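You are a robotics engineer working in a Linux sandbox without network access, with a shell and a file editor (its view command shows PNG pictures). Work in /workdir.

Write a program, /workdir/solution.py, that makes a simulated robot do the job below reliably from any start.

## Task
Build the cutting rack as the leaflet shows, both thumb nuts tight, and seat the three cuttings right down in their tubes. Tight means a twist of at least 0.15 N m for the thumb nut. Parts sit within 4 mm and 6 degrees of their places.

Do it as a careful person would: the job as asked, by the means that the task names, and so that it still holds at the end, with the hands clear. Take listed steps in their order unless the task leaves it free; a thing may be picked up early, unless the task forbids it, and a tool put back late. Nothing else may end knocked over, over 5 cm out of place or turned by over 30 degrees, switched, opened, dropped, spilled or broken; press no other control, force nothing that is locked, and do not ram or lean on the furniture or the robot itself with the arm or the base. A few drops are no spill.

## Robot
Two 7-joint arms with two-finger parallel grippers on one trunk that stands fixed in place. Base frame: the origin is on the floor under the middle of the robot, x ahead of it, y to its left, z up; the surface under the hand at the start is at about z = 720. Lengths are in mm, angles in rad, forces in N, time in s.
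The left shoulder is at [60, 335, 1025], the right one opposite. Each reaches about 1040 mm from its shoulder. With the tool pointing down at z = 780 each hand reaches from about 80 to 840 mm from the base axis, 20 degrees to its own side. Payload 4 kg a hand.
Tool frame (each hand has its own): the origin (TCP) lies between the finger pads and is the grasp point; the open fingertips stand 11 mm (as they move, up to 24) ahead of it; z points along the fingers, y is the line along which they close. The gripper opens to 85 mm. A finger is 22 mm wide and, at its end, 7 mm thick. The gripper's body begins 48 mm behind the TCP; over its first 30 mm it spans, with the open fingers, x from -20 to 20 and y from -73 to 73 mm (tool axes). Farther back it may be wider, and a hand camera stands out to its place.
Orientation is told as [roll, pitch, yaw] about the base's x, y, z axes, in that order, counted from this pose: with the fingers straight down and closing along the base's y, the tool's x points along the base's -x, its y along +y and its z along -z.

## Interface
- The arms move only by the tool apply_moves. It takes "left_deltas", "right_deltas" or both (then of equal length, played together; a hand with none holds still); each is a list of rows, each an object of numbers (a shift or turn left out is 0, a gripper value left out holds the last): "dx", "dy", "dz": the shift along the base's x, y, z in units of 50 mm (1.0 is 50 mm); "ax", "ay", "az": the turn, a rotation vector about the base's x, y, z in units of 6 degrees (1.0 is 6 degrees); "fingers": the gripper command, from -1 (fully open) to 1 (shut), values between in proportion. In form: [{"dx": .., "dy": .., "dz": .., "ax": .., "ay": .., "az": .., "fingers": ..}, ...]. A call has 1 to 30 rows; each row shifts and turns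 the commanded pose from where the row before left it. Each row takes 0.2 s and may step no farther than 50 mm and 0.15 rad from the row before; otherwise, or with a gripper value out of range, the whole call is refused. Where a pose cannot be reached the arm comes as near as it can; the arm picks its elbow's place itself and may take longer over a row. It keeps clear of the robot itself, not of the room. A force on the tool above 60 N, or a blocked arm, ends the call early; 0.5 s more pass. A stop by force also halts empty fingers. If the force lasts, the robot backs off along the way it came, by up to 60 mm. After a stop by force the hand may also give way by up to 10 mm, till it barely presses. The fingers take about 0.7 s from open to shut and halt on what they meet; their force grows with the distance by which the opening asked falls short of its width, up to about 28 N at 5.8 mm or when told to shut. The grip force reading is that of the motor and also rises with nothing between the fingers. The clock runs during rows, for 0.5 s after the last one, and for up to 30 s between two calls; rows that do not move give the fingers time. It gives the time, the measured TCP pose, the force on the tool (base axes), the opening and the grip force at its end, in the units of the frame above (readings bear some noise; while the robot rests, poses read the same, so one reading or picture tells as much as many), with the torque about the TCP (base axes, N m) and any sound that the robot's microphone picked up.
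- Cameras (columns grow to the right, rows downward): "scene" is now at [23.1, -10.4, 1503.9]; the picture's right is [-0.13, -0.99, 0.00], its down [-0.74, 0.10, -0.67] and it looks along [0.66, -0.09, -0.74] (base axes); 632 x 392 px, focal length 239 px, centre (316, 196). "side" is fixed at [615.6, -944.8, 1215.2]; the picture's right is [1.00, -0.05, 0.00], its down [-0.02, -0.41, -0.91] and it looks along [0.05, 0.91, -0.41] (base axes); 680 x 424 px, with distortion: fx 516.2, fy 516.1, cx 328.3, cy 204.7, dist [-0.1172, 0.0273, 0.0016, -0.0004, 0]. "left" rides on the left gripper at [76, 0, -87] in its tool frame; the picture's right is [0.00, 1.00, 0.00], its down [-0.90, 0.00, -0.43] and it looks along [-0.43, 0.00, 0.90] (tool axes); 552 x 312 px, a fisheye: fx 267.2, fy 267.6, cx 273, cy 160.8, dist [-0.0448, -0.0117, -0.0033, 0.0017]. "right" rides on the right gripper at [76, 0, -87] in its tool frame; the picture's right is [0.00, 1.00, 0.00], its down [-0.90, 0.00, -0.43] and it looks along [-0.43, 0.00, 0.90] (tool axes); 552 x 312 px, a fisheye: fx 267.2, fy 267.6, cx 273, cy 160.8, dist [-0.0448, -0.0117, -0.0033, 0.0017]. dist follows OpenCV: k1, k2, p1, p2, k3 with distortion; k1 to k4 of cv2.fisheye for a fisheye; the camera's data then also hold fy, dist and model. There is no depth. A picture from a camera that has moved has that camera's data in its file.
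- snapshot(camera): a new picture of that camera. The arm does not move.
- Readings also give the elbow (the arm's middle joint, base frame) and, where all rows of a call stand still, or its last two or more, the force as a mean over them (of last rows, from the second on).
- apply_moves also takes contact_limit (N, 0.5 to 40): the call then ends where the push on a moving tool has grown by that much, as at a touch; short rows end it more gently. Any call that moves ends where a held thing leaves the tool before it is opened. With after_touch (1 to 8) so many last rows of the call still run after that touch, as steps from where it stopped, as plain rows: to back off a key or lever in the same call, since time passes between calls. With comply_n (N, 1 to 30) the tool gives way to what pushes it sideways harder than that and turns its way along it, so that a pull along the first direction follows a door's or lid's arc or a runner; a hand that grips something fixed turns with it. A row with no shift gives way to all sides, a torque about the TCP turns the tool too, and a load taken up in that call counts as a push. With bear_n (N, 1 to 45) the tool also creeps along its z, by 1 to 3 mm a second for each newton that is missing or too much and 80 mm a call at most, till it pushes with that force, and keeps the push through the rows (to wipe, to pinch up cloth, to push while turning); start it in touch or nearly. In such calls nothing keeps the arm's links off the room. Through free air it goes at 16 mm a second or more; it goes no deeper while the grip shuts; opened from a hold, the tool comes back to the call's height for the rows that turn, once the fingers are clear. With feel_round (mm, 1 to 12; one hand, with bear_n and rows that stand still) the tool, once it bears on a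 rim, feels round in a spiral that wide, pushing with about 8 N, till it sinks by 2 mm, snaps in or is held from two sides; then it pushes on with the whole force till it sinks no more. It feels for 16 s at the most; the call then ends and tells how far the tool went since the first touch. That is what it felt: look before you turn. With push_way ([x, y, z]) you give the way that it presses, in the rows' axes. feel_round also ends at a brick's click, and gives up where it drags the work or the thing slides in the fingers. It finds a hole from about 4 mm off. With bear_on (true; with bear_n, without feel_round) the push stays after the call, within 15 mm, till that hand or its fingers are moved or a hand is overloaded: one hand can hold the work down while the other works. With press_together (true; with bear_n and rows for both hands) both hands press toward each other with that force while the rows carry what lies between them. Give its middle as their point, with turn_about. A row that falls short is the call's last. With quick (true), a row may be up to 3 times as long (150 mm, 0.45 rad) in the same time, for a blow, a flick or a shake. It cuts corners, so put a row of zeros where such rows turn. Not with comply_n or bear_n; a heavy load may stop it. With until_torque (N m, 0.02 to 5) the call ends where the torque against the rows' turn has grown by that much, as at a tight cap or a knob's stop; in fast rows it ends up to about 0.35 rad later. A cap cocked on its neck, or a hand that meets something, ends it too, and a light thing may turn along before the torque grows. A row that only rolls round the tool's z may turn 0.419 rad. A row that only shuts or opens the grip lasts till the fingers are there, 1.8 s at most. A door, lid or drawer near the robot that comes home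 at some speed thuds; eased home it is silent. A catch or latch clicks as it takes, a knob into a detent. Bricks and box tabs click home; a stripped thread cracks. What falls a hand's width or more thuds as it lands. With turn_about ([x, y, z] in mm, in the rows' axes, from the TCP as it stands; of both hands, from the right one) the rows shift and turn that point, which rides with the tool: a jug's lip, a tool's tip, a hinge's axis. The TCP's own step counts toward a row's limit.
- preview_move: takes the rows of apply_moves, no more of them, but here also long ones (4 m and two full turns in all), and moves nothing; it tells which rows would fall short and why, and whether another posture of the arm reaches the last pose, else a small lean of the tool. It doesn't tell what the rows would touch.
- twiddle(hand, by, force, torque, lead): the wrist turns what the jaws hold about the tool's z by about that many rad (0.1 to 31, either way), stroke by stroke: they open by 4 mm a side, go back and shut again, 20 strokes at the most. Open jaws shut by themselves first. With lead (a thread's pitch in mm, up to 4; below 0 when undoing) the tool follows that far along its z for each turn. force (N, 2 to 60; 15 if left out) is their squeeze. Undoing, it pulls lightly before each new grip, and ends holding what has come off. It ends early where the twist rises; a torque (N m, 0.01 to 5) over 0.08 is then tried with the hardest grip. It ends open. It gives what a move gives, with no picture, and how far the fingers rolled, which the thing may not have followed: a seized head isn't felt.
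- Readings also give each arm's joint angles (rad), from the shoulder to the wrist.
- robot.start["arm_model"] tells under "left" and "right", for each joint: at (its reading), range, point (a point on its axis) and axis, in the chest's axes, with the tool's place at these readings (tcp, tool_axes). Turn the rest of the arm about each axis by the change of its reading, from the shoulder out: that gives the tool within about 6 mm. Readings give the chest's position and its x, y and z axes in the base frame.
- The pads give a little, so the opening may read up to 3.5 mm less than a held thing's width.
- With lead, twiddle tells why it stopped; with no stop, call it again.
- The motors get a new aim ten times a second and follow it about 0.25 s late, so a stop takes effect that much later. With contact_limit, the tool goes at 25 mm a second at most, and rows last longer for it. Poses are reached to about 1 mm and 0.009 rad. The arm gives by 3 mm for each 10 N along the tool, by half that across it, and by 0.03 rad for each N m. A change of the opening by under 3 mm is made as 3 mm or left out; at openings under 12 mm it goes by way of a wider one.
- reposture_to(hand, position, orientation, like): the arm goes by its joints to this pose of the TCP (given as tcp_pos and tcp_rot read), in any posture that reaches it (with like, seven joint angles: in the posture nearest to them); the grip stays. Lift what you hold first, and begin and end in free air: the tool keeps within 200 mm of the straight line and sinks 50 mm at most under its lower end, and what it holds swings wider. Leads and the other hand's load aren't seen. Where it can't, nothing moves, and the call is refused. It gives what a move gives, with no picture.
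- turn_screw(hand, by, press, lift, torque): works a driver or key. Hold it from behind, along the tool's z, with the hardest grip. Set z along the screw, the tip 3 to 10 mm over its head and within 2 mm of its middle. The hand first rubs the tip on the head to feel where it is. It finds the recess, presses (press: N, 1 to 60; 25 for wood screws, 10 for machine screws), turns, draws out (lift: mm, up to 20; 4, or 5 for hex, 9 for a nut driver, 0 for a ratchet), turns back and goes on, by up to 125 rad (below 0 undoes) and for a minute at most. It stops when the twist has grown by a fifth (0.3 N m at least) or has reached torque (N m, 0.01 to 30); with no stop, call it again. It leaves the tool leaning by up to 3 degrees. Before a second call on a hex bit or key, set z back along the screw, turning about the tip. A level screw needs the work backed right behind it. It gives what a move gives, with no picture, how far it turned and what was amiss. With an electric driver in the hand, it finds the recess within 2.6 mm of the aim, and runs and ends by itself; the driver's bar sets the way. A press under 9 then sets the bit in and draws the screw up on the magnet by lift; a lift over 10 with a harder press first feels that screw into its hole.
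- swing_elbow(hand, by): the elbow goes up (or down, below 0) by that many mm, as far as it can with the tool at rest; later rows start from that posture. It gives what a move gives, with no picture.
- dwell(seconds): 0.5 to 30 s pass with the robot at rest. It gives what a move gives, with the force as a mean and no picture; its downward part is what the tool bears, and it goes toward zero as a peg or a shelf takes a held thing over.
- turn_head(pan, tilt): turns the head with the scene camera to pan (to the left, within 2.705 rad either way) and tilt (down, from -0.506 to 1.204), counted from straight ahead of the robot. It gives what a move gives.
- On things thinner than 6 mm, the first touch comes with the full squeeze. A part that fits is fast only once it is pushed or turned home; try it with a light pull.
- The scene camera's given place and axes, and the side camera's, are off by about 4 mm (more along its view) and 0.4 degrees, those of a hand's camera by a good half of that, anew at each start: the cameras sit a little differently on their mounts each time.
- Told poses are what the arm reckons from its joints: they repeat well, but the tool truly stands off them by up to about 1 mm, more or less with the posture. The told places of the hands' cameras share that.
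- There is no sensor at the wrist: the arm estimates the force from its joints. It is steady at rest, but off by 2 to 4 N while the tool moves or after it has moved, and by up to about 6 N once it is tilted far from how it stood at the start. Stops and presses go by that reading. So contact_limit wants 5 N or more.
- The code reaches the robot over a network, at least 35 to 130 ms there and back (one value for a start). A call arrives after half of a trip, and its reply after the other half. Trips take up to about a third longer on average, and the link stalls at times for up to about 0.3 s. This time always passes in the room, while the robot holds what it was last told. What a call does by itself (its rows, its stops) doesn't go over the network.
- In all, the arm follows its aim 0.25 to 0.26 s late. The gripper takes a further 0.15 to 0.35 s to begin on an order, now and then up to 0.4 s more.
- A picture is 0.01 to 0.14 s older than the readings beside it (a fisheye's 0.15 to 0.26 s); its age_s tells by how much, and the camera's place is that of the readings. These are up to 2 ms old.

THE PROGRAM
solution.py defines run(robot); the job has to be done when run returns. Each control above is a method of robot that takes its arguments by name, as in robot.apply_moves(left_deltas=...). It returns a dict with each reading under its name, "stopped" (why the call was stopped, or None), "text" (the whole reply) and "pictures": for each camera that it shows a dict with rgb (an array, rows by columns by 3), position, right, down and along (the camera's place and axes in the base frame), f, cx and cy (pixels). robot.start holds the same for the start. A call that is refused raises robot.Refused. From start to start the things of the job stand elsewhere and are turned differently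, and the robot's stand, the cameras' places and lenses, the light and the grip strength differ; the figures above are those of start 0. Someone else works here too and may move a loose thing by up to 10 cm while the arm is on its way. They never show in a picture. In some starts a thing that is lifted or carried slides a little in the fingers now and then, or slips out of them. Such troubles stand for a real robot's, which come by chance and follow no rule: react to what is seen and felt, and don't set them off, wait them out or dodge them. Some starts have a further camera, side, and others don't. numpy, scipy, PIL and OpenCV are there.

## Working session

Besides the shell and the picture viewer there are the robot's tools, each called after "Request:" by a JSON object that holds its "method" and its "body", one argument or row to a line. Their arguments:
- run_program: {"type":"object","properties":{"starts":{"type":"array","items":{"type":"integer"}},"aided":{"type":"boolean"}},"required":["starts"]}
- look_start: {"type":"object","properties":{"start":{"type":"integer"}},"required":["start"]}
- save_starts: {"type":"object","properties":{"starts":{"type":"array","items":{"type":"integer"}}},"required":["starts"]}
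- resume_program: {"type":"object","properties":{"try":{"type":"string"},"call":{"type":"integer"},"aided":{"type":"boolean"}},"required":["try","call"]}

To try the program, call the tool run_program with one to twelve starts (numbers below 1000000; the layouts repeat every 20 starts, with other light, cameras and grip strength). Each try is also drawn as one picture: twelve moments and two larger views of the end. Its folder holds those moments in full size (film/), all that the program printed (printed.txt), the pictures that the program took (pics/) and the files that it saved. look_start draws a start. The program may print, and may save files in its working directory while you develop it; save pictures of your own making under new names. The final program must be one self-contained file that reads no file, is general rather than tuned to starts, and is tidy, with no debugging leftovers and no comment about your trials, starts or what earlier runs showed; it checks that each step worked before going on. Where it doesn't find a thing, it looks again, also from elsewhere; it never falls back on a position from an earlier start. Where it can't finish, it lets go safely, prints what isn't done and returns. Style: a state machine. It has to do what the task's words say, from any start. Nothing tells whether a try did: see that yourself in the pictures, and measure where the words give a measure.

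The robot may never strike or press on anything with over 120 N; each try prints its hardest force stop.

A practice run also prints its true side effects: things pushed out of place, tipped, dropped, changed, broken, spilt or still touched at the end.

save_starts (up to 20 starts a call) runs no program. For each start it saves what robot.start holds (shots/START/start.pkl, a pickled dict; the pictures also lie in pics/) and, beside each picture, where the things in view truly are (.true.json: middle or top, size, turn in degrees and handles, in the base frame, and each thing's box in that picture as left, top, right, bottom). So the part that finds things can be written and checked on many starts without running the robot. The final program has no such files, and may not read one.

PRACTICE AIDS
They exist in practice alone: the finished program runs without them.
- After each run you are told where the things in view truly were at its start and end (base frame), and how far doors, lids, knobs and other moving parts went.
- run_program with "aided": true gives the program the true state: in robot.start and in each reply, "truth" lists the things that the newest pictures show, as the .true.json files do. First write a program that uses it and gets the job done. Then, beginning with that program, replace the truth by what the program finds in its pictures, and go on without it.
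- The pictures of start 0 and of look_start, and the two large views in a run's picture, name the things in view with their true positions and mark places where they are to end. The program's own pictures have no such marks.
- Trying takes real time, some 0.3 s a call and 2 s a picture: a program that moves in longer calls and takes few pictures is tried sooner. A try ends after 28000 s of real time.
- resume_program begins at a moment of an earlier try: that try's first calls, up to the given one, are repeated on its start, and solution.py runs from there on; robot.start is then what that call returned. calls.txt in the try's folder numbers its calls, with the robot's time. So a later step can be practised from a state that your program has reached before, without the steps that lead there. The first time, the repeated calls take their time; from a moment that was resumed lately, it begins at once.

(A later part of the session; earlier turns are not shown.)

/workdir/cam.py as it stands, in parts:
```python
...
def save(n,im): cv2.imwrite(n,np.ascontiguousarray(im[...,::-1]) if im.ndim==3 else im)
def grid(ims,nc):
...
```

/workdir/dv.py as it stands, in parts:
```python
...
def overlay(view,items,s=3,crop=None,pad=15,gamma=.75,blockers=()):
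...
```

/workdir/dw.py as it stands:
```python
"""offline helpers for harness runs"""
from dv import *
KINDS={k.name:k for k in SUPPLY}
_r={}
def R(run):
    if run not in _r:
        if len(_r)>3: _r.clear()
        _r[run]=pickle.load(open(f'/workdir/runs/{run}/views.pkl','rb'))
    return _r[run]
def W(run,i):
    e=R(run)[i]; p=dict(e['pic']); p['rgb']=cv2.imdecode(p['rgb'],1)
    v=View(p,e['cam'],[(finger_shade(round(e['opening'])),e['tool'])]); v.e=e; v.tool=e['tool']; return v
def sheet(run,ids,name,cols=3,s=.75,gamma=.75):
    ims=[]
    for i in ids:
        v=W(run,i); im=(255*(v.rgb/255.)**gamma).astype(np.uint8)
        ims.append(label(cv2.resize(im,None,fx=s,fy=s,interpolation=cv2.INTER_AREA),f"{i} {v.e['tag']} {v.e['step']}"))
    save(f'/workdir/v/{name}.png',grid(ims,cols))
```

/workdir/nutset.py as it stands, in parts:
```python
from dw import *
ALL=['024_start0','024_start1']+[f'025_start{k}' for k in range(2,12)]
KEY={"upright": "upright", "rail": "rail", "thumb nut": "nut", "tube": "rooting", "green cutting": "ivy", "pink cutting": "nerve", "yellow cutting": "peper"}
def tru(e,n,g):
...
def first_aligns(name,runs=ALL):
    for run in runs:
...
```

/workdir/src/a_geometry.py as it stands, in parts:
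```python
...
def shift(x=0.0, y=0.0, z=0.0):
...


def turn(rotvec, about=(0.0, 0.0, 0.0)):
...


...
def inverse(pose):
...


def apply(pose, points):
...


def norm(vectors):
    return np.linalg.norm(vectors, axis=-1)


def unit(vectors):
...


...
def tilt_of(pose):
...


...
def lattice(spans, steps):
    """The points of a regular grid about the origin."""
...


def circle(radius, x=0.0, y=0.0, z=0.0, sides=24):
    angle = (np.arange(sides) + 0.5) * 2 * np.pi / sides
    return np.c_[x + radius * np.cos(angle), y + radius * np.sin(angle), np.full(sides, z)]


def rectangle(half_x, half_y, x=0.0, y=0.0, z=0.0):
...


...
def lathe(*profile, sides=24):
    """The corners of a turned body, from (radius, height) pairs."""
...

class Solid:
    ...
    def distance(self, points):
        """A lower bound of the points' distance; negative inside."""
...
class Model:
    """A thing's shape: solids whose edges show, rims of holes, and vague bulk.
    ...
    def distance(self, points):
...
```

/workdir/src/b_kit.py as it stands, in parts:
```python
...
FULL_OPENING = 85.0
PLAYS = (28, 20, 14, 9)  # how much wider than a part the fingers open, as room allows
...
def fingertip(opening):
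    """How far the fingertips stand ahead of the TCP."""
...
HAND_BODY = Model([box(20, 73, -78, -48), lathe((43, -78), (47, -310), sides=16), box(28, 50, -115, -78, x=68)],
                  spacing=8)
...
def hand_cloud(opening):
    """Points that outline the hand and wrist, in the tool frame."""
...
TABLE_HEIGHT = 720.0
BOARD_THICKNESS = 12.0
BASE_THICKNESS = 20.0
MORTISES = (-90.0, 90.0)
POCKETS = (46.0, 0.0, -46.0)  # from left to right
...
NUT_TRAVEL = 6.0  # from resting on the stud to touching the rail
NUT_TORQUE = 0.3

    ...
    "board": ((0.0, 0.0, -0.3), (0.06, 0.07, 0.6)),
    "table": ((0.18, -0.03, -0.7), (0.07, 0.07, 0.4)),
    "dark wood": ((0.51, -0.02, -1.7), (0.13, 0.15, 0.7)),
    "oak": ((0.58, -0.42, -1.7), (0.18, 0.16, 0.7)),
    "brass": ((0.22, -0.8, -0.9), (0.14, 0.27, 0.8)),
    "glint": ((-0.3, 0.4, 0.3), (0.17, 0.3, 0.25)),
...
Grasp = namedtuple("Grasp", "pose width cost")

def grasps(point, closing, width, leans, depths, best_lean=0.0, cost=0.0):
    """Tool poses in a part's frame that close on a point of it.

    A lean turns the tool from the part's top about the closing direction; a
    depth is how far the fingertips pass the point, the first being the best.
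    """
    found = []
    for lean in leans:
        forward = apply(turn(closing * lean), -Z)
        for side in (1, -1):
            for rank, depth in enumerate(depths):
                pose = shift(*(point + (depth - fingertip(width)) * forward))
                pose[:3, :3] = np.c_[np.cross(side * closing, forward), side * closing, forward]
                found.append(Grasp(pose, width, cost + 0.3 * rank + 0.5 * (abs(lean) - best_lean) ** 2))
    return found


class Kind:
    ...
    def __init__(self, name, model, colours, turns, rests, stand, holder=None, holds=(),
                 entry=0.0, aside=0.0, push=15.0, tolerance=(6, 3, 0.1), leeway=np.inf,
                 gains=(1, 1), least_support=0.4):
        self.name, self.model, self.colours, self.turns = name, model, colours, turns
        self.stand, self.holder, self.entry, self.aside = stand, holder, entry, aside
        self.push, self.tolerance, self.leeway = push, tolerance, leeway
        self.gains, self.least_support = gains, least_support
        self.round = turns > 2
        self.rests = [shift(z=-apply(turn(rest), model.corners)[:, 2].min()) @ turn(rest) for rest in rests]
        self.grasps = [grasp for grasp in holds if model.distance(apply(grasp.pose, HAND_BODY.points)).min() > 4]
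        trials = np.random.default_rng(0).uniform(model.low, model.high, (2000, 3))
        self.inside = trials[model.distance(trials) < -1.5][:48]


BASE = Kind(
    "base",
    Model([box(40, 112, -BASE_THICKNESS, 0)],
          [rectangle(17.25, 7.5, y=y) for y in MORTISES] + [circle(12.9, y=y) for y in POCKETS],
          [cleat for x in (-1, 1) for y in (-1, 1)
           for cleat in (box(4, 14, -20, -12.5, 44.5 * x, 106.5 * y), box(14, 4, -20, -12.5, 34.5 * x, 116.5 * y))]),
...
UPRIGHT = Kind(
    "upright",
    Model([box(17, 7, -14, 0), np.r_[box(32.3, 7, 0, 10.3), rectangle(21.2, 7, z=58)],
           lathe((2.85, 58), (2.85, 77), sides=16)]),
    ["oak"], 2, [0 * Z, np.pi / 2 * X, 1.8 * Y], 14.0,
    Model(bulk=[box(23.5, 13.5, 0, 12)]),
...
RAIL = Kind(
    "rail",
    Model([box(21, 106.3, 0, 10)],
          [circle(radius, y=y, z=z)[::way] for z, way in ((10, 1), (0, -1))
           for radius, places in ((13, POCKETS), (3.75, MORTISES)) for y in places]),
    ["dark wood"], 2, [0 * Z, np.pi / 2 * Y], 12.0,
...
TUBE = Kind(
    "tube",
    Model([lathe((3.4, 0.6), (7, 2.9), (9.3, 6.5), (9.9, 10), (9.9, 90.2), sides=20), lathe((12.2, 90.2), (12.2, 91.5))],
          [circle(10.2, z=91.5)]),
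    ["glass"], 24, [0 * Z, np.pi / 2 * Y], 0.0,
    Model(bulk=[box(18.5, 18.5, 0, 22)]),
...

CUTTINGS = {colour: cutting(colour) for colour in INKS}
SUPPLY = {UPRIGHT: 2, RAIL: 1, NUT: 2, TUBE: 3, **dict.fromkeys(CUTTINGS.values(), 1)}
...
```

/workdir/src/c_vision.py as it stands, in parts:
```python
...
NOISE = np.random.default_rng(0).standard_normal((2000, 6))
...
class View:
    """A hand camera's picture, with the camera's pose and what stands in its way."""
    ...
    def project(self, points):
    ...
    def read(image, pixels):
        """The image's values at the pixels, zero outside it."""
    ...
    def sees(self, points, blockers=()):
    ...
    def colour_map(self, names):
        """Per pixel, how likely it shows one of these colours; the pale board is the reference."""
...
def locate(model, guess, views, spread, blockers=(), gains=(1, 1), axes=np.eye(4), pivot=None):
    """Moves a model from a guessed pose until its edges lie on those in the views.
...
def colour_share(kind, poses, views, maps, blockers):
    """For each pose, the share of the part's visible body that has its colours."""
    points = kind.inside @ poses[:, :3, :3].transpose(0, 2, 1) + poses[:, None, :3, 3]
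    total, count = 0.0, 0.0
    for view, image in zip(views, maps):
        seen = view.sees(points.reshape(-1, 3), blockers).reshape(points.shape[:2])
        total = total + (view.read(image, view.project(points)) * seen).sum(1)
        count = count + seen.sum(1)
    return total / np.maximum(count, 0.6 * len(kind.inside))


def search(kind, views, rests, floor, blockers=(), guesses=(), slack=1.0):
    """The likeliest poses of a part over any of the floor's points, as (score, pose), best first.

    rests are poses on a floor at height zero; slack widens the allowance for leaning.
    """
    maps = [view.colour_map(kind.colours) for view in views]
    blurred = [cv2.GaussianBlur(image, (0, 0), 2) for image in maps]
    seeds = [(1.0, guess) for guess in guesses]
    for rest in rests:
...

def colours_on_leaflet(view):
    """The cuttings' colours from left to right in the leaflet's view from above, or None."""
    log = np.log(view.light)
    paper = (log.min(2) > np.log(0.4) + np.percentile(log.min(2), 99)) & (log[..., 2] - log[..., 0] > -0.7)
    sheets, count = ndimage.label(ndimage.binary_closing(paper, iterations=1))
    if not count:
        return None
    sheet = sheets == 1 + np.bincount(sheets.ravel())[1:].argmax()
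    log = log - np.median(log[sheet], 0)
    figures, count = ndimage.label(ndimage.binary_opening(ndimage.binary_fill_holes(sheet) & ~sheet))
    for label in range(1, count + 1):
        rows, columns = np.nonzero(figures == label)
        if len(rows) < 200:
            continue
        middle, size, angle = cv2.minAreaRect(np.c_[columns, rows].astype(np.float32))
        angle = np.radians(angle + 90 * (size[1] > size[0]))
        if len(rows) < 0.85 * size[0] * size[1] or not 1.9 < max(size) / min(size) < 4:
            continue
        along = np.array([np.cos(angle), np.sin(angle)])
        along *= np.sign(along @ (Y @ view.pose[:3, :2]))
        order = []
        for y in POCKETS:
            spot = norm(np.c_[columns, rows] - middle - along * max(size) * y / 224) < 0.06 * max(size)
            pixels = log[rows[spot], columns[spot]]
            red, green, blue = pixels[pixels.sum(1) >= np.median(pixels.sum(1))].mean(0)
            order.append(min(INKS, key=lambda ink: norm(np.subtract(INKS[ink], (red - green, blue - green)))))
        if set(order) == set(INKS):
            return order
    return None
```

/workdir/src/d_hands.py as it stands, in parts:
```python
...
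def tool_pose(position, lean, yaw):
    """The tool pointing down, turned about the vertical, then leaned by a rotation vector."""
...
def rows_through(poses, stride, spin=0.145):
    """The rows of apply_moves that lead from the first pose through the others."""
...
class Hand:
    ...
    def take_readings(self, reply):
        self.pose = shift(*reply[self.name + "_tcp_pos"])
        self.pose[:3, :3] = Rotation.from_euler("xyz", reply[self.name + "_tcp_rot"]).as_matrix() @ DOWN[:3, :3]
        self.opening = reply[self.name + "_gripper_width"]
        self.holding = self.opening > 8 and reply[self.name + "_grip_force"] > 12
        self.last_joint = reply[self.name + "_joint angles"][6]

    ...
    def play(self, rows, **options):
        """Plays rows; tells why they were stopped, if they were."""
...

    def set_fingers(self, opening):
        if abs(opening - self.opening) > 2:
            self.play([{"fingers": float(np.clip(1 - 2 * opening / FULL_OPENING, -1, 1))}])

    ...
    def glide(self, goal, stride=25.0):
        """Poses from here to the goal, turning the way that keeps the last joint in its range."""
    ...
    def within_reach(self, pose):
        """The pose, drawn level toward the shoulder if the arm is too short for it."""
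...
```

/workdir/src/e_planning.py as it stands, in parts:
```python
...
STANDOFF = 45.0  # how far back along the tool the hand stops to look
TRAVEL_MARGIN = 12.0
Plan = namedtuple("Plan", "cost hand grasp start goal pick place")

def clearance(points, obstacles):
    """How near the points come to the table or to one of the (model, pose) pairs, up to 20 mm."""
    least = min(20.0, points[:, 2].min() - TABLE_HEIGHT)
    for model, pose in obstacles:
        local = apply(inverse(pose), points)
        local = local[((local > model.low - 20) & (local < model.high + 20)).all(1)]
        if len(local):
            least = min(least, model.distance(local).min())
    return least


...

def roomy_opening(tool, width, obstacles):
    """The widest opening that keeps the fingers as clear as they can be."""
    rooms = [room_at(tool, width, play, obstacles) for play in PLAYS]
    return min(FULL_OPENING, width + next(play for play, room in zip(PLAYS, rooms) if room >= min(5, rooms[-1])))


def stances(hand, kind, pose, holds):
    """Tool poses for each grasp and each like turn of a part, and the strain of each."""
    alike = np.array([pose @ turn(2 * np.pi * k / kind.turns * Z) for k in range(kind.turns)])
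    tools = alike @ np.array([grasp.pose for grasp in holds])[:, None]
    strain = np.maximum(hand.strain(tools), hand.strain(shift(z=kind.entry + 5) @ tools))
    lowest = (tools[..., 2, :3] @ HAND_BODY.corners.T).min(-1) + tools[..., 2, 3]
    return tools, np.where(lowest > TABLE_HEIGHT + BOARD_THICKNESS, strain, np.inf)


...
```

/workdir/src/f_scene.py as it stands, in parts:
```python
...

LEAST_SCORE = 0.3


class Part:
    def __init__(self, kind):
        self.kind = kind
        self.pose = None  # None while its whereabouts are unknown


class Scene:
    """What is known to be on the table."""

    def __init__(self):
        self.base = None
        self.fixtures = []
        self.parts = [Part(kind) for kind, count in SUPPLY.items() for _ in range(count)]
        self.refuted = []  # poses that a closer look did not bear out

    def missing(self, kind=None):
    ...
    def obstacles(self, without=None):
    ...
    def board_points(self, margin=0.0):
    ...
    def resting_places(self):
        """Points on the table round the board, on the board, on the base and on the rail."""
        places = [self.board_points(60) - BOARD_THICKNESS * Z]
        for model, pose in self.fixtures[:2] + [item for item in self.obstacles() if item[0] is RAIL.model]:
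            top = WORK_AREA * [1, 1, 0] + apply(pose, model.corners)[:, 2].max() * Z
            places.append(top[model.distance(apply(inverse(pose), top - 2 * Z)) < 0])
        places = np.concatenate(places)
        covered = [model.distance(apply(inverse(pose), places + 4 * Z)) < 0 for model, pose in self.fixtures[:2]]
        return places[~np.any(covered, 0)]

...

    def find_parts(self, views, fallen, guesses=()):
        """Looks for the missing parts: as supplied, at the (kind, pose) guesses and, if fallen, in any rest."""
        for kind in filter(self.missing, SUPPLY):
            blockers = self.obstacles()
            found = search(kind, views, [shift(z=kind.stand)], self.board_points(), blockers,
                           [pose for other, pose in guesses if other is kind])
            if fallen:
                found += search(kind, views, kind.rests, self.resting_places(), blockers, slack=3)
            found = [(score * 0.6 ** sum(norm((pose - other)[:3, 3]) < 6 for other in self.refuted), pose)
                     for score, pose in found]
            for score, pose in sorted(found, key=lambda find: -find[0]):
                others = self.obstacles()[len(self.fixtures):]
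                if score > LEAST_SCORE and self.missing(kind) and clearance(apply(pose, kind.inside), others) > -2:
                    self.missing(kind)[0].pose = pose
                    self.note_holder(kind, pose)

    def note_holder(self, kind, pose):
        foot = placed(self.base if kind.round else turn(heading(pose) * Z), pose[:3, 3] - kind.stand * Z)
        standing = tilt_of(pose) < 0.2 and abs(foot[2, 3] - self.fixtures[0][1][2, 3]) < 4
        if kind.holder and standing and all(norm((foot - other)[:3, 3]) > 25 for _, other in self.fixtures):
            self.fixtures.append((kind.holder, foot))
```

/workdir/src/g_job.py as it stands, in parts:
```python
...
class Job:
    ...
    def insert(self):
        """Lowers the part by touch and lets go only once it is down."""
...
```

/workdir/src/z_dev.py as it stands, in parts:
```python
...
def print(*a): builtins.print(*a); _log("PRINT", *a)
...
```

```bash
cd /workdir && cp -r src old/src_025 && python3 - <<'E'
def sub(p,a,b,n=1):
    s=open(p).read(); assert s.count(a)>=1,(p,a); assert n==0 or s.count(a)==n,(p,a,s.count(a)); open(p,'w').write(s.replace(a,b))
K='src/b_kit.py'
sub(K,'''    "table": ((0.18, -0.03, -0.7), (0.07, 0.07, 0.4)),
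''','''    "table": ((0.28, -0.14, -0.8), (0.09, 0.07, 0.3)),
''')
sub(K,'''    "brass":''','''    "lit oak": ((0.43, -0.38, -0.5), (0.1, 0.15, 0.17)),
    "brass":''')
sub(K,'["oak"], 2','["oak", "lit oak"], 2')
sub(K,'''        trials = np.random.default_rng(0).uniform(model.low, model.high, (2000, 3))
        self.inside = trials[model.distance(trials) < -1.5][:48]
''','''        trials = np.random.default_rng(0).uniform(model.low, model.high, (4000, 3))
        self.inside = spread_out(trials[model.distance(trials) < -1.5], 40)
        half = (model.high - model.low) / 2
        self.swings = 1 / np.sqrt(half @ half - half ** 2) * [1, 1, 0.1 if self.round else 1]  # rad per mm at its ends
''')
sub('src/a_geometry.py','''def circle(''','''def spread_out(points, count):
    """So many of the points, each as far as can be from those before it."""
    chosen = points[:1]
    while len(chosen) < count:
        chosen = np.r_[chosen, [points[norm(points[:, None] - chosen).min(1).argmax()]]]
    return chosen


def circle(''')
V='src/c_vision.py'
s=open(V).read()
a=s.index('def search('); b=s.index('def colours_on_leaflet')
s=s[:a]+'''def settle(kind, guess, views, maps, blockers):
    """Leans and shifts a guessed pose until the part's body lies on its colours."""
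    spread = np.r_[5, 5, 5, np.minimum(12 * kind.swings, 0.25)]
    trials = NOISE[:400] * spread
    for narrowing in (0.5, 0.25, 0.12, 0):
        changes = np.tile(np.eye(4), (len(trials), 1, 1))
        changes[:, :3, :3], changes[:, :3, 3] = Rotation.from_rotvec(trials[:, 3:]).as_matrix(), trials[:, :3]
        poses = guess @ shift(*kind.model.centre) @ changes @ shift(*-kind.model.centre)
        score = colour_share(kind, poses, views, maps, blockers) - 0.004 * ((trials / spread) ** 2).sum(1)
        best = np.argsort(-score)[:10]
        trials = np.repeat(trials[best], 15, 0) + NOISE[:150] * spread * narrowing
    return poses[best[0]]


def seed_poses(kind, rest, floor, views, maps, blockers):
    """The places and headings at which a part in this rest covers most of its colours, as (share, pose)."""
    centre = apply(rest, kind.model.centre)
    places = floor + centre[2] * Z
    colours = [view.read(cv2.GaussianBlur(image, (0, 0), 2), view.project(places)) for view, image in zip(views, maps)]
    places = places[np.max(colours, 0) > 0.25]
    sights = [view.sees(places, blockers) for view in views]
    upright = abs(rest[2, 2]) > 0.99
    turns = 1 if upright and kind.round else int(np.clip(kind.model.radius / 2, 12, 36)) * (1 if upright else 2)
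    for angle in np.arange(turns) * (np.pi if upright else 2 * np.pi) / turns - np.pi / 2:
        pose = turn(angle * Z) @ shift(*-centre) @ rest
        points = places[:, None] + apply(pose, kind.inside[:24])
        share = sum(view.read(image, view.project(points)).mean(1) * seen
                    for view, image, seen in zip(views, maps, sights)) / (np.sum(sights, 0) + 0.3)
        for _ in range(max(6, 40 // turns) if len(share) else 0):
            best = share.argmax()
            yield share[best], shift(*places[best]) @ pose
            share[norm(places - places[best]) < 10] = 0


def search(kind, views, rests, floor, blockers=(), guesses=(), leaning=False):
    """The likeliest poses of a part over any of the floor's points, as (score, pose), best first.

    rests are poses on a floor at height zero; a leaning part may be well off them.
    """
    maps = [view.colour_map(kind.colours) for view in views]
    seeds = [(1.0, -1, guess) for guess in guesses]
    seeds += [(share, k, pose) for k, rest in enumerate(rests) for share, pose in seed_poses(kind, rest, floor, views, maps, blockers)]
    tried, fits = [], []
    for share, k, seed in sorted(seeds, key=lambda seed: -seed[0]):
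        centre = apply(seed, kind.model.centre)
        alike = sum(k == other and norm(centre - place) < max(kind.model.radius / 2, 25) for other, place in tried)
        if share < 0.2 or alike >= 6 or len(tried) >= 30:
            continue
        tried.append((k, centre))
        starts = [(seed, (4, 4, 1, 0.02, 0.02, 0.07), np.eye(4))]
        if leaning:
            leaned = settle(kind, seed, views, maps, blockers)
            starts.append((leaned, np.r_[3, 3, 3, 3 * kind.swings], leaned))
        for start, spread, axes in starts:
            pose, support = locate(kind.model, start, views, spread, blockers, kind.gains, axes)
            fits.append((support * np.sqrt(colour_share(kind, pose[None], views, maps, blockers)[0]), pose))
    distinct = []
    for score, pose in sorted(fits, key=lambda fit: -fit[0]):
        if all(kind.model.distance(apply(inverse(other) @ pose, kind.inside)).min() > 0 for _, other in distinct):
            distinct.append((score, pose))
    return distinct


'''+s[b:]
open(V,'w').write(s)
sub('src/f_scene.py','blockers, slack=3)','blockers, leaning=True)')
sub('src/f_scene.py','self.board_points(60)','self.board_points(35)')
E
cat >> nutset.py <<'E'
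def scene_of(e,drop=None):
    "Scene as the log entry knew it"
    s=Scene(); s.base=e['base']; s.fixtures=[(BASE.holder,e['holders'][0]),(BASE.model,e['holders'][1])]
    for T in e['holders'][2:]:
        y,x=T[1,3],T[0,3]
        k=RAIL if x>800 else UPRIGHT if y>60 else TUBE if x>660 else CUTTINGS['green']
        s.fixtures.append((k.holder,T))
    for p,(n,T) in zip(s.parts,e['parts']): p.pose=T
    return s
def cmp(e,kind,pose):
    t=tru(e,kind.name,pose); c=apply(pose,kind.model.centre)
    return f"c{np.round(c).astype(int)} t{np.degrees(tilt_of(pose)):3.0f}" + (f" | err {np.round(c-t['centre'],1)} true t{t['tilt']}" if t else " | no truth")
E
cat > /tmp/ts.py <<'E'
import sys,time; sys.path.insert(0,'/workdir')
from nutset import *
for run,ids,k in (('025_start11',(11,12,13),'upright'),('025_start11',(18,19,20,21),'upright'),('025_start6',(11,12,13),'upright'),('025_start5',(11,12,13),'upright'),('025_start3',(21,22,23),'rail'),('025_start7',(26,27,28,29),'thumb nut'),('025_start7',(46,47,48,49),'thumb nut')):
    vs=[W(run,i) for i in ids]; e=vs[0].e; s=scene_of(e); kind=KINDS[k]; t=time.time()
    f=search(kind,vs,kind.rests,s.resting_places(),s.obstacles(),leaning=True)
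    print(run,ids,f'{time.time()-t:.0f}s')
    for sc,p in f[:3]: print(f'   {sc:.2f}',cmp(vs[-1].e,kind,p))
E
python3 /tmp/ts.py
```

```text
025_start11 (11, 12, 13) 15s
   0.36 c[703 180 737] t 64 | err [ -2.2  12.1 -15.6] true t70
   0.36 c[ 713 -159  799] t  2 | err [-5.7  4.6 15.7] true t0
025_start11 (18, 19, 20, 21) 17s
   0.48 c[706 167 741] t 88 | err [  0.6  -0.9 -11.6] true t70
   0.17 c[ 722 -154  779] t113 | err [ 3.1 10.2 -4. ] true t0
025_start6 (11, 12, 13) 13s
   0.72 c[744  76 742] t 86 | err [ 0.6 -0.8 -1.9] true t85
   0.39 c[ 714 -162  798] t  2 | err [-5.2  2.8 15. ] true t0
025_start5 (11, 12, 13) 16s
   0.32 c[718 151 731] t119 | err [ 10.2   0.7 -20. ] true t90
   0.14 c[ 915 -218  766] t  1 | err [196.6 -54.2 -17.4] true t0
025_start3 (21, 22, 23) 17s
   0.65 c[811 -86 744] t 19 | err [-0.4  0.4 -0.2] true t22
   0.35 c[ 697 -470  728] t 80 | err [-114.5 -384.1  -16.5] true t22
   0.28 c[ 688 -460  727] t100 | err [-123.5 -374.1  -17.2] true t22
025_start7 (26, 27, 28, 29) 15s
   0.62 c[635  40 740] t  5 | err [ 0.9 -0.8  1.3] true t0
   0.08 c[729  65 741] t 63 | err [95.4 23.9  1.6] true t0
   0.05 c[844 -55 744] t 46 | err [209.6 -95.7   4.6] true t0
025_start7 (46, 47, 48, 49) 13s
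   0.64 c[619 191 748] t 18 | err [ 3.3 -1.1  8.9] true t0
   0.07 c[729  68 741] t  0 | err [ 112.8 -123.9    1.8] true t0
   0.05 c[846 -53 735] t 49 | err [128.1 110.5 -92.3] true t0
```

```bash
cd /workdir && python3 - <<'E'
def sub(p,a,b,n=1):
    s=open(p).read(); assert s.count(a)>=1,(p,a); assert n==0 or s.count(a)==n,(p,a,s.count(a)); open(p,'w').write(s.replace(a,b))
K='src/b_kit.py'
sub(K,'''        self.inside = spread_out(trials[model.distance(trials) < -1.5], 40)
''','''        depths = -model.distance(trials)
        self.inside = spread_out(trials[depths > 1.5], 40)
        self.skin = spread_out(np.r_[model.corners, trials[abs(depths) < 0.5]], 160)
''')
V='src/c_vision.py'
s=open(V).read()
a=s.index('def settle('); b=s.index('def seed_poses')
s=s[:a]+'''def terrain(obstacles, level):
    """A map of the heights, one pixel per mm, of the table and of all that reaches down to a level."""
    heights = np.full((1600, 1200), TABLE_HEIGHT, np.float32)
    bodies = [apply(pose, solid.corners) for model, pose in obstacles for solid in model.solids]
    for corners in sorted(bodies, key=lambda corners: corners[:, 2].max()):
        if corners[:, 2].min() < level:
            outline = cv2.convexHull(np.round(corners[:, :2] + [0, 800]).astype(np.int32))
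            cv2.fillConvexPoly(heights, outline, corners[:, 2].max())
    return cv2.erode(heights, np.ones((3, 3), np.uint8))


def settle(kind, guess, views, maps, blockers):
    """Leans and shifts a guessed pose until the part rests low on what is under it and lies on its colours."""
    centre = kind.model.centre
    heights = terrain(blockers, apply(guess, centre)[2] + 15)
    spread = np.r_[5, 5, 5, np.minimum(12 * kind.swings, 0.25)]
    trials = NOISE[:400] * spread
    for narrowing in (0.5, 0.3, 0.2, 0.1, 0):
        changes = np.tile(np.eye(4), (len(trials), 1, 1))
        changes[:, :3, :3], changes[:, :3, 3] = Rotation.from_rotvec(trials[:, 3:]).as_matrix(), trials[:, :3]
        poses = guess @ shift(*centre) @ changes @ shift(*-centre)
        skin = apply_each(poses, kind.skin)
        poses[:, 2, 3] -= (skin[..., 2] - View.read(heights, skin[..., :2] + [0, 800])).min(1)
        score = (colour_share(kind, poses, views, maps, blockers) - 0.01 * (poses[:, 2] @ [*centre, 1])
                 - 0.002 * ((trials / spread) ** 2).sum(1))
        best = np.argsort(-score)[:10]
        trials = np.repeat(trials[best], 15, 0) + NOISE[:150] * spread * narrowing
    return poses[best[0]]


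'''+s[b:]
s=s.replace("    points = kind.inside @ poses[:, :3, :3].transpose(0, 2, 1) + poses[:, None, :3, 3]\n","    points = apply_each(poses, kind.inside)\n")
s=s.replace("np.r_[3, 3, 3, 3 * kind.swings]","np.r_[2, 2, 2, 2 * kind.swings]")
open(V,'w').write(s)
sub('src/a_geometry.py','''def norm(''','''def apply_each(poses, points):
    return points @ np.swapaxes(poses[..., :3, :3], -1, -2) + poses[..., None, :3, 3]


def norm(''')
E
python3 /tmp/ts.py
```

```text
025_start11 (11, 12, 13) 18s
   0.68 c[705 168 756] t 69 | err [0.2 0.1 2.7] true t70
   0.36 c[ 713 -159  799] t  2 | err [-5.7  4.6 15.7] true t0
   0.24 c[ 710 -146  798] t  4 | err [-8.9 18.2 15.2] true t0
025_start11 (18, 19, 20, 21) 20s
   0.61 c[706 168 755] t 70 | err [0.5 0.2 2. ] true t70
   0.17 c[ 709 -151  787] t123 | err [-10.   13.4   4. ] true t0
025_start6 (11, 12, 13) 16s
   0.73 c[744  76 742] t 86 | err [ 0.7 -0.8 -2. ] true t85
   0.39 c[ 714 -162  798] t  2 | err [-5.2  2.8 15. ] true t0
   0.25 c[ 714 -149  798] t  3 | err [-5.  16.2 14.7] true t0
025_start5 (11, 12, 13) 18s
   0.69 c[708 150 749] t 90 | err [ 0.5  0.2 -2.5] true t90
   0.14 c[ 915 -218  766] t  1 | err [196.6 -54.2 -17.4] true t0
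025_start3 (21, 22, 23) 19s
   0.63 c[810 -86 744] t 15 | err [-0.9  0.5 -0.1] true t22
   0.34 c[ 616 -469  739] t 80 | err [-194.7 -382.6   -5.1] true t22
   0.12 c[ 743 -100  758] t  5 | err [-67.9 -14.4  14. ] true t22
025_start7 (26, 27, 28, 29) 19s
   0.61 c[635  40 740] t  7 | err [ 1.1 -0.7  1.4] true t0
   0.06 c[729  66 745] t 90 | err [95.3 25.1  6.3] true t0
   0.05 c[844 -55 744] t 46 | err [209.6 -95.7   4.6] true t0
025_start7 (46, 47, 48, 49) 15s
   0.64 c[619 192 746] t 45 | err [ 2.7 -0.4  7.4] true t0
   0.07 c[729  68 741] t  0 | err [ 112.8 -123.9    1.8] true t0
   0.05 c[840 -60 743] t 55 | err [122.4 104.5 -83.7] true t0
```

```bash
cd /workdir && cat > /tmp/t2.py <<'E'
import sys,time; sys.path.insert(0,'/workdir')
from nutset import *
run='025_start7'; vs=[W(run,i) for i in (46,47,48,49)]; e=vs[0].e; s=scene_of(e); kind=NUT
f=search(kind,vs,kind.rests,s.resting_places(),s.obstacles(),leaning=True); g=search(kind,vs,kind.rests[:1],s.resting_places(),s.obstacles())
print(f[0][0],g[0][0],cmp(e,kind,g[0][1]),[t for t in vs[-1].e['truth'] if 'nut' in t['name']])
ims=[]
for p in (f[0][1],g[0][1]):
    for v in vs:
        u=v.project(p[:3,3]).astype(int)
        ims.append(overlay(v,[(kind.model,p)],s=5,crop=(u[0]-22,u[1]-22,u[0]+22,u[1]+22)) if v.sees(p[None,:3,3])[0] and u[0]>22 and u[1]>22 else np.zeros((220,220,3),np.uint8))
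save('v/cm.png',grid(ims,4))
E
python3 /tmp/t2.py
```

```text
0.6359177605900649 0.5972532553858058 c[617 191 740] t  0 | err [ 0.9 -0.9  0.6] true t0 [{'name': 'thumb nut', 'centre': [616.0, 192.0, 739.0], 'size': [24.0, 24.0, 15.0], 'yaw': -94.0, 'tilt': 0, 'foot_top_z': [732.0, 747.0]}, {'name': 'thumb nut', 'centre': [718.0, -164.0, 827.0], 'size': [24.0, 24.0, 15.0], 'yaw': -124.0, 'tilt': 0, 'foot_top_z': [820.0, 835.0]}]
```

View /workdir/v/cm.png

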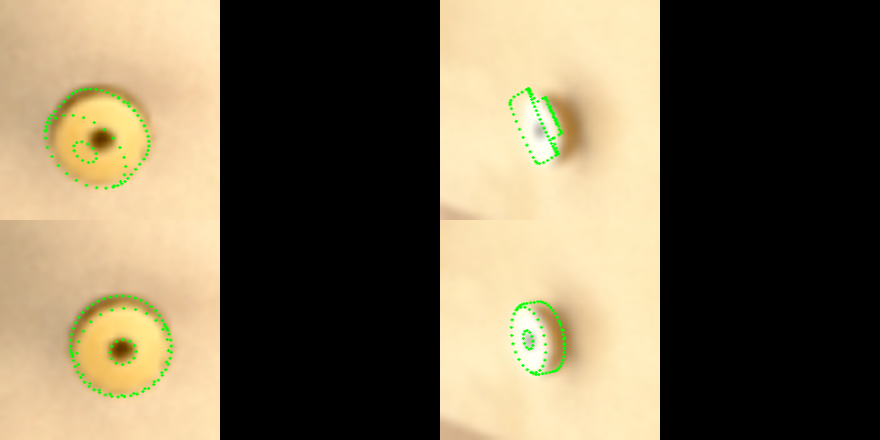

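```bash
cd /workdir && python3 - <<'E'
def sub(p,a,b,n=1):
    s=open(p).read(); assert s.count(a)>=1,(p,a); assert n==0 or s.count(a)==n,(p,a,s.count(a)); open(p,'w').write(s.replace(a,b))
def between(p,a,b,new):
    s=open(p).read(); i=s.index(a); j=s.index(b,i) if b else len(s); open(p,'w').write(s[:i]+new+s[j:])
K='src/b_kit.py'
sub(K,'NUT_TORQUE = 0.3','NUT_TORQUE = 0.24\nLEAST_NUT_TORQUE = 0.18  # enough where the fingers slip before they reach the full torque')
between(K,'def grasps(','BASE = Kind','''def grasps(point, closing, width, leans, depths, best_lean=0.0, cost=0.0, way=-Z):
    """Tool poses in a part's frame that close on a point of it.

    A lean turns the tool from the given way about the closing direction; a
    depth is how far the fingertips pass the point, the first being the best.
    """
    found = []
    for lean in leans:
        forward = apply(turn(closing * lean), way)
        for side in (1, -1):
            for rank, depth in enumerate(depths):
                pose = shift(*(point + (depth - fingertip(width)) * forward))
                pose[:3, :3] = np.c_[np.cross(side * closing, forward), side * closing, forward]
                found.append(Grasp(pose, width, cost + 0.3 * rank + 0.5 * (abs(lean) - best_lean) ** 2))
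    return found


class Kind:
    """One sort of part.

    turns: how many turns about its z leave it the same.
    holder, stand: what it is supplied in, and the height of its origin there.
    rests, props: the orientations in which it lies firm, and others in which it may land.
    holds, rescues: the grasps with which it is fitted, and others that only serve to move it.
    entry: how far above its seat it first meets the rack.
    aside: how far it has to be held off its seat to let the camera see the rack.
    push: the force with which it is pressed home.
    snag: stopped higher than this above its seat, it is felt into place.
    tolerance: how far from its seat it may seem to be: sideways, upward and in angle.
    leeway: the most that a first fit may doubt a guessed pose, where a picture tells little.
    gains: the weights of brightness and of colour in finding its edges.
    least_support: the share of its edges that has to be found to count as seen.
    """

    def __init__(self, name, model, colours, turns, stand, holder=None, rests=(), props=(), holds=(), rescues=(),
                 entry=0.0, aside=0.0, push=15.0, snag=2.0, tolerance=(6, 3, 0.1), leeway=np.inf,
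                 gains=(1, 1), least_support=0.4):
        self.name, self.model, self.colours, self.turns = name, model, colours, turns
        self.stand, self.holder, self.entry, self.aside = stand, holder, entry, aside
        self.push, self.snag, self.tolerance, self.leeway = push, snag, tolerance, leeway
        self.gains, self.least_support = gains, least_support
        self.round = turns > 2
        self.rests, self.props = ([shift(z=-apply(turn(tilt), model.corners)[:, 2].min()) @ turn(tilt) for tilt in tilts]
                                  for tilts in (rests, props))
        self.holds, self.rescues = (list(filter(self.leaves_room, options)) for options in (holds, rescues))
        trials = np.random.default_rng(0).uniform(model.low, model.high, (4000, 3))
        depths = -model.distance(trials)
        self.inside = spread_out(trials[depths > 1.5], 40)
        self.skin = spread_out(np.r_[model.corners, trials[abs(depths) < 0.5]], 160)
        half = (model.high - model.low) / 2
        self.swings = [1, 1, 0.1 if self.round else 1] / np.sqrt(half @ half - half ** 2)  # rad per mm at its ends

    def leaves_room(self, grasp):
        """Whether the open hand keeps off the part itself."""
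        hand = hand_cloud(round(min(grasp.width + PLAYS[-1], FULL_OPENING)))
        return (self.model.distance(apply(grasp.pose, HAND_BODY.points)).min() > 4
                and self.model.distance(apply(grasp.pose, hand)).min() > -1)


''')
between(K,'BASE = Kind','CUTTINGS = {','''FAN = np.arange(-1.6, 1.61, 0.1)  # leans from one side over the top to the other
SIDEWAYS = np.r_[-2.2:-0.9:0.2, 1.0:2.3:0.2]

BASE = Kind(
    "base",
    Model([box(40, 112, -BASE_THICKNESS, 0)],
          [rectangle(17.25, 7.5, y=y) for y in MORTISES] + [circle(12.9, y=y) for y in POCKETS],
          [cleat for x in (-1, 1) for y in (-1, 1)
           for cleat in (box(4, 14, -20, -12.5, 44.5 * x, 106.5 * y), box(14, 4, -20, -12.5, 34.5 * x, 116.5 * y))]),
    ["dark wood"], turns=2, stand=BASE_THICKNESS,
    holder=Model(bulk=[box(160, 390, -BOARD_THICKNESS, 0, x=10)]))

UPRIGHT = Kind(
    "upright",
    Model([box(17, 7, -14, 0), np.r_[box(32.3, 7, 0, 10.3), rectangle(21.2, 7, z=58)],
           lathe((2.85, 58), (2.85, 77), sides=16)]),
    ["oak", "lit oak"], turns=2, stand=14.0,
    holder=Model(bulk=[box(23.5, 13.5, 0, 12)]),
    rests=[np.pi / 2 * X], props=[0 * Z, 0.8 * X, 1.8 * Y],
    holds=(grasps(39 * Z, Y, 14, FAN, [12.5], best_lean=0.5)
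           + grasps(16 * Z, X, 64, FAN, [8, 5], best_lean=0.8, cost=1)),
    rescues=(grasps(-13 * Z, X, 34, SIDEWAYS, [5, 3], best_lean=1.6)
             + grasps(52 * Z, X, 50, SIDEWAYS, [5, 3], best_lean=1.6)
             + grasps(71 * Z, X, 5.7, np.r_[FAN[::2], SIDEWAYS], [5, 3], best_lean=1.6, cost=1)
             + [grasp for x in (-15, 15) for way in (Y, -Y)
                for grasp in grasps(22 * Z + x * X, Z, 72, [-0.3, 0, 0.3], [5, 3], cost=0.5, way=way)]),
    entry=14.0)

RAIL = Kind(
    "rail",
    Model([box(21, 106.3, 0, 10)],
          [circle(radius, y=y, z=z)[::way] for z, way in ((10, 1), (0, -1))
           for radius, places in ((13, POCKETS), (3.75, MORTISES)) for y in places]),
    ["dark wood"], turns=2, stand=12.0,
    holder=Model(bulk=[box(23, 5, 0, 12, y=y) for y in (-68, 68)]),
    rests=[0 * Z], props=[0.37 * X, 0.7 * Y, np.pi / 2 * Y],
    holds=([Grasp(turn(cant * Y, 5 * Z) @ grasp.pose, 42.5, grasp.cost + 100 * cant ** 4)
            for cant in (-0.3, -0.22, -0.11, 0, 0.11, 0.22, 0.3) for y in (-23, 0, 23)
            for grasp in grasps(5 * Z + y * Y, X, 42.5, FAN[10:-10], [9, 7, 5, 3.5], cost=abs(y) / 200)]
           + [grasp for way in (X, -X) for y in (-23, 23)
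              for grasp in grasps(5 * Z + y * Y - 21 * way, Z, 10, FAN[10:-10:2], [22, 16], cost=2, way=way)]),
    rescues=[grasp for y in (-90, -60, 60, 90)
             for grasp in grasps(5 * Z + y * Y, X, 42.5, FAN[8:-8:2], [7, 3.5], cost=abs(y) / 100)],
    entry=19.0, aside=75.0, snag=np.inf)

NUT = Kind(
    "thumb nut",
    Model([lathe((6.8, 0), (6.8, 5), sides=16), lathe((11, 5), (12.2, 5.25), (12.2, 13.5), (11.3, 15))],
          [circle(3.3, z=15, sides=12), circle(3.3, sides=12)[::-1]]),
    ["brass", "glint"], turns=24, stand=0.0,
    rests=[0 * Z, np.pi / 2 * Y], props=[0.8 * Y, np.pi * Y],
    holds=grasps(10 * Z, Y, 24, np.r_[-3.1:-0.15:0.1, -0.15:0.16:0.05, 0.2:3.15:0.1], [6.5, 4]),
    rescues=grasps(6 * Z, Y, 24, np.r_[-3.1:-1.9:0.1, 2:3.15:0.1], [5, 3.5], best_lean=2.4),
    entry=3.0, aside=35.0, snag=-np.inf, tolerance=(7, 10, np.pi), leeway=(9, 9, 0.8, 0.015, 0.015, 0.015))

TUBE = Kind(
    "tube",
    Model([lathe((3.4, 0.6), (7, 2.9), (9.3, 6.5), (9.9, 10), (9.9, 90.2), sides=20), lathe((12.2, 90.2), (12.2, 91.5))],
          [circle(10.2, z=91.5)]),
    ["glass"], turns=24, stand=0.0,
    holder=Model(bulk=[box(18.5, 18.5, 0, 22)]),
    rests=[np.pi / 2 * Y], props=[0.35 * Y, 0.9 * Y],
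    holds=grasps(87 * Z, Y, 24, FAN, [8, 5, 3], best_lean=0.3),
    rescues=[grasp for z in (20, 45, 70) for grasp in grasps(z * Z, Y, 24, SIDEWAYS, [6, 3], best_lean=1.6)],
    entry=73.0, push=18.0, snag=30.0, leeway=(9, 9, 9, 0.012, 0.012, 0.05), gains=(0.5, 2), least_support=0.25)


def cutting(colour):
    return Kind(
        colour + " cutting",
        Model([lathe((12.65, 0), (12.65, 13)), lathe((10, 0), (5.6, -19), sides=16), lathe((1.9, -19), (1.9, -44), sides=12)],
              bulk=[lathe((3, 13.5), (17, 27), (17, 40), (8, 47), sides=8)]),
        [colour + " leaf", colour + " collar"], turns=24, stand=47.0,
        holder=Model(bulk=[box(16, 16, 0, 47)]),
        rests=[1.44 * Y], props=[0.9 * Y, 1.9 * Y],
        holds=grasps(13 * Z, Y, 25, [1.4, 1.45, 1.5, 1.55, 1.6], [6.5], best_lean=1.55),
        rescues=grasps(6 * Z, Y, 25, SIDEWAYS, [6, 3], best_lean=1.6),
        entry=46.0, push=9.0, snag=3.0, gains=(0.6, 1))


''')
sub('src/d_hands.py','self.opening > 8 and','self.opening > 1.5 and')
sub('src/d_hands.py','''    def set_fingers(''','''    def wipe(self, way):
        """Drags the fingertips along under a light push."""
        self.play(rows_through([self.pose, shift(*way) @ self.pose], 4.0), bear_n=7)

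    def set_fingers(''')
P='src/e_planning.py'
between(P,'def clearance(','def roomy_opening','''def clearances(points, obstacles):
    """How near each point comes to the table or to one of the (model, pose) pairs, up to 20 mm."""
    least = np.minimum(points[..., 2] - TABLE_HEIGHT, 20.0)
    for model, pose in obstacles:
        local = apply(inverse(pose), points)
        close = ((local > model.low - 20) & (local < model.high + 20)).all(-1)
        if close.any():
            least[close] = np.minimum(least[close], model.distance(local[close]))
    return least


def room_at(tool, width, play, obstacles):
    """The hand's clearance while it comes to a part open and rises with it shut."""
    opened = apply(tool, hand_cloud(round(min(width + play, FULL_OPENING))))
    shut = apply(tool, hand_cloud(round(width)))
    swept = [opened - back * tool[:3, 2] for back in (0, STANDOFF / 2, STANDOFF)] + [shut + up * Z for up in (1, 20, 45)]
    return clearances(np.concatenate(swept), obstacles).min()


''')
between(P,'def stances(',None,'''def stances(hand, kind, pose, holds, obstacles):
    """Tool poses for each grasp and each like turn of a part, and their strains; infinite where plainly blocked."""
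    alike = np.array([pose @ turn(2 * np.pi * k / kind.turns * Z) for k in range(kind.turns)])
    tools = alike @ np.array([grasp.pose for grasp in holds])[:, None]
    strain = np.maximum(hand.strain(tools), hand.strain(shift(z=kind.entry + 5) @ tools))
    lowest = (tools[..., 2, :3] @ HAND_BODY.corners.T).min(-1) + tools[..., 2, 3]
    strain[lowest < TABLE_HEIGHT + BOARD_THICKNESS] = np.inf
    openings = [grasp.width + PLAYS[-1] for grasp in holds]
    tips = np.array([rectangle(8, opening / 2 + 6, z=fingertip(opening)) for opening in openings])
    possible = np.isfinite(strain)
    blocked = clearances(apply_each(tools, tips[:, None])[possible], obstacles).min(-1) < 0.5
    strain[possible] += np.where(blocked, np.inf, 0)
    return tools, strain


def best_stance(tools, strains, width, obstacles):
    """The least costly of some tool poses that has room, as (cost, pose)."""
    best = np.inf, None
    for k in np.argsort(strains):
        if strains[k] >= best[0]:
            break
        room = room_at(tools[k], width, PLAYS[-1], obstacles)
        cost = strains[k] + 0.3 * max(3 - room, 0)
        if room > 0.5 and cost < best[0]:
            best = cost, tools[k]
    return best


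def plan_transfer(hands, kind, holds, start, goal, obstacles):
    """The best hand and grasp to take a part from one pose to another, or None."""
    options = []
    for hand in hands:
        ends = [stances(hand, kind, pose, holds, obstacles) for pose in (start, goal)]
        for k, grasp in enumerate(holds):
            bound = grasp.cost + sum(strains[k].min() for _, strains in ends)
            options.append((bound, hand, grasp, [(tools[k], strains[k]) for tools, strains in ends]))
    best = Plan(np.inf, *[None] * 6)
    for bound, hand, grasp, ends in sorted(options, key=lambda option: option[0]):
        if bound >= best.cost:
            break
        pick_cost, pick = best_stance(*ends[0], grasp.width, obstacles)
        if pick is not None:
            place_cost, place = best_stance(*ends[1], grasp.width, obstacles)
            if grasp.cost + pick_cost + place_cost < best.cost:
                best = Plan(grasp.cost + pick_cost + place_cost, hand, grasp, start, goal, pick, place)
    return best if best.hand else None


def layings(kind, spot, obstacles):
    """Poses in which a part lies clear on a spot, those with its top toward the robot first."""
    for angle in (0, 0.8, -0.8, 1.6, -1.6, np.pi):
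        for rest in kind.rests:
            facing = turn((np.pi + angle - np.arctan2(rest[1, 2], rest[0, 2])) * Z) @ rest
            pose = shift(*spot - apply(facing, kind.model.centre) * [1, 1, 0]) @ facing
            if clearances(apply(pose, kind.skin) + 5 * Z, obstacles).min() > 4:
                yield pose


def plan_laying(hands, kind, start, spot, seat, obstacles):
    """A transfer that lays a part on a free spot, from where it can go to its seat, or None."""
    for goal in layings(kind, spot, obstacles):
        plan = plan_transfer(hands, kind, kind.holds + kind.rescues, start, goal, obstacles)
        if plan and plan_transfer(hands, kind, kind.holds, goal, seat, obstacles):
            return plan
    return None


def plan_nudge(hands, kind, pose, spot, obstacles):
    """A hand, a pose for its shut fingertips on top of a part, and a way to drag it into the open; or None."""
    skin, centre = apply(pose, kind.skin), apply(pose, kind.model.centre)
    way = max(circle(35, sides=16), key=lambda way: 0.03 * way @ unit(spot - centre) + sum(
        np.sort(clearances(skin + share * way, obstacles[1:]))[:20].mean() for share in (0.3, 1)))
    top = [*centre[:2], skin[norm((skin - centre)[:, :2]) < 15, 2].max()]
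    tools = np.array([tool_pose(top, lean, yaw) @ shift(z=-fingertip(0))
                      for lean in lattice((0.6, 0.6, 0), (0.2, 0.2, 1)) for yaw in np.arange(8) * np.pi / 4])
    options = [(*best_stance(tools, hand.strain(tools) + 1 + tools[:, 2, 2], 0, obstacles), hand) for hand in hands]
    _, tool, hand = min(options, key=lambda option: option[0])
    return None if tool is None else (hand, tool, way)


def least_lift(hand, pose, cloud, obstacles):
    """How far a tool pose has to be raised for some points in its frame to pass over everything."""
    return next((lift for lift in range(0, 240, 6)
                 if clearances(apply(hand.within_reach(shift(z=lift) @ pose), cloud), obstacles).min() > TRAVEL_MARGIN), 240)


def route(hand, goal, load, obstacles):
    """Poses from the hand to the goal that rise over whatever is in the way.

    load holds points of what is carried, in the tool frame.
    """
    cloud, poses = np.r_[hand_cloud(round(hand.opening)), load], hand.glide(goal)
    lifts = ndimage.maximum_filter1d([least_lift(hand, pose, cloud, obstacles) for pose in poses], 3)
    lifts = np.minimum(np.maximum.accumulate(lifts), np.maximum.accumulate(lifts[::-1])[::-1])
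    return [hand.within_reach(shift(z=lift) @ pose) for pose, lift in zip(poses + [goal], [*lifts, 0])]
''')
S='src/f_scene.py'
between(S,'LEAST_SCORE','class Scene','''LEAST_SCORE = 0.3
LEAST_LEAD = 0.15  # the score at which a find is worth a closer look


class Part:
    def __init__(self, kind):
        self.kind = kind
        self.pose = None  # None while its whereabouts are unknown
        self.lost_at = None
        self.doubtful = False  # its pose is only a lead, seen from afar

    def lose(self, pose):
        self.pose, self.lost_at = None, pose[:3, 3]


''')
between(S,'    def find_parts(','    def note_holder','''    def find_supplied(self, views):
        """Looks for the missing parts as they are supplied, standing on the board."""
        for kind in filter(self.missing, SUPPLY):
            for score, pose in search(kind, views, [shift(z=kind.stand)], self.board_points(), self.obstacles()):
                if score > LEAST_SCORE and self.missing(kind) and self.has_room(kind, pose):
                    self.missing(kind)[0].pose = pose
                    self.note_holder(kind, pose)

    def find_fallen(self, part, views, guesses, within=np.inf):
        """Looks for a part in any pose, trusting most what is near where it was lost; the best find, or None."""
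        kind, places = part.kind, self.resting_places()
        near = places[norm((places - part.lost_at)[:, :2]) < within]
        leads = []
        for score, pose in search(kind, views, kind.rests + kind.props, near, self.obstacles(), guesses, leaning=True):
            doubts = sum(norm((pose - other)[:3, 3]) < 20 for other in self.refuted)
            if self.has_room(kind, pose):
                leads.append((score * 0.5 ** doubts * np.exp(-norm((pose[:3, 3] - part.lost_at)[:2]) / 600), pose))
        score, pose = max(leads, key=lambda lead: lead[0], default=(0, None))
        return pose if score > LEAST_LEAD else None

    def has_room(self, kind, pose):
        return clearances(apply(pose, kind.inside), self.obstacles()[len(self.fixtures):]).min() > -2

''')
E
```

```text
(no output)
```

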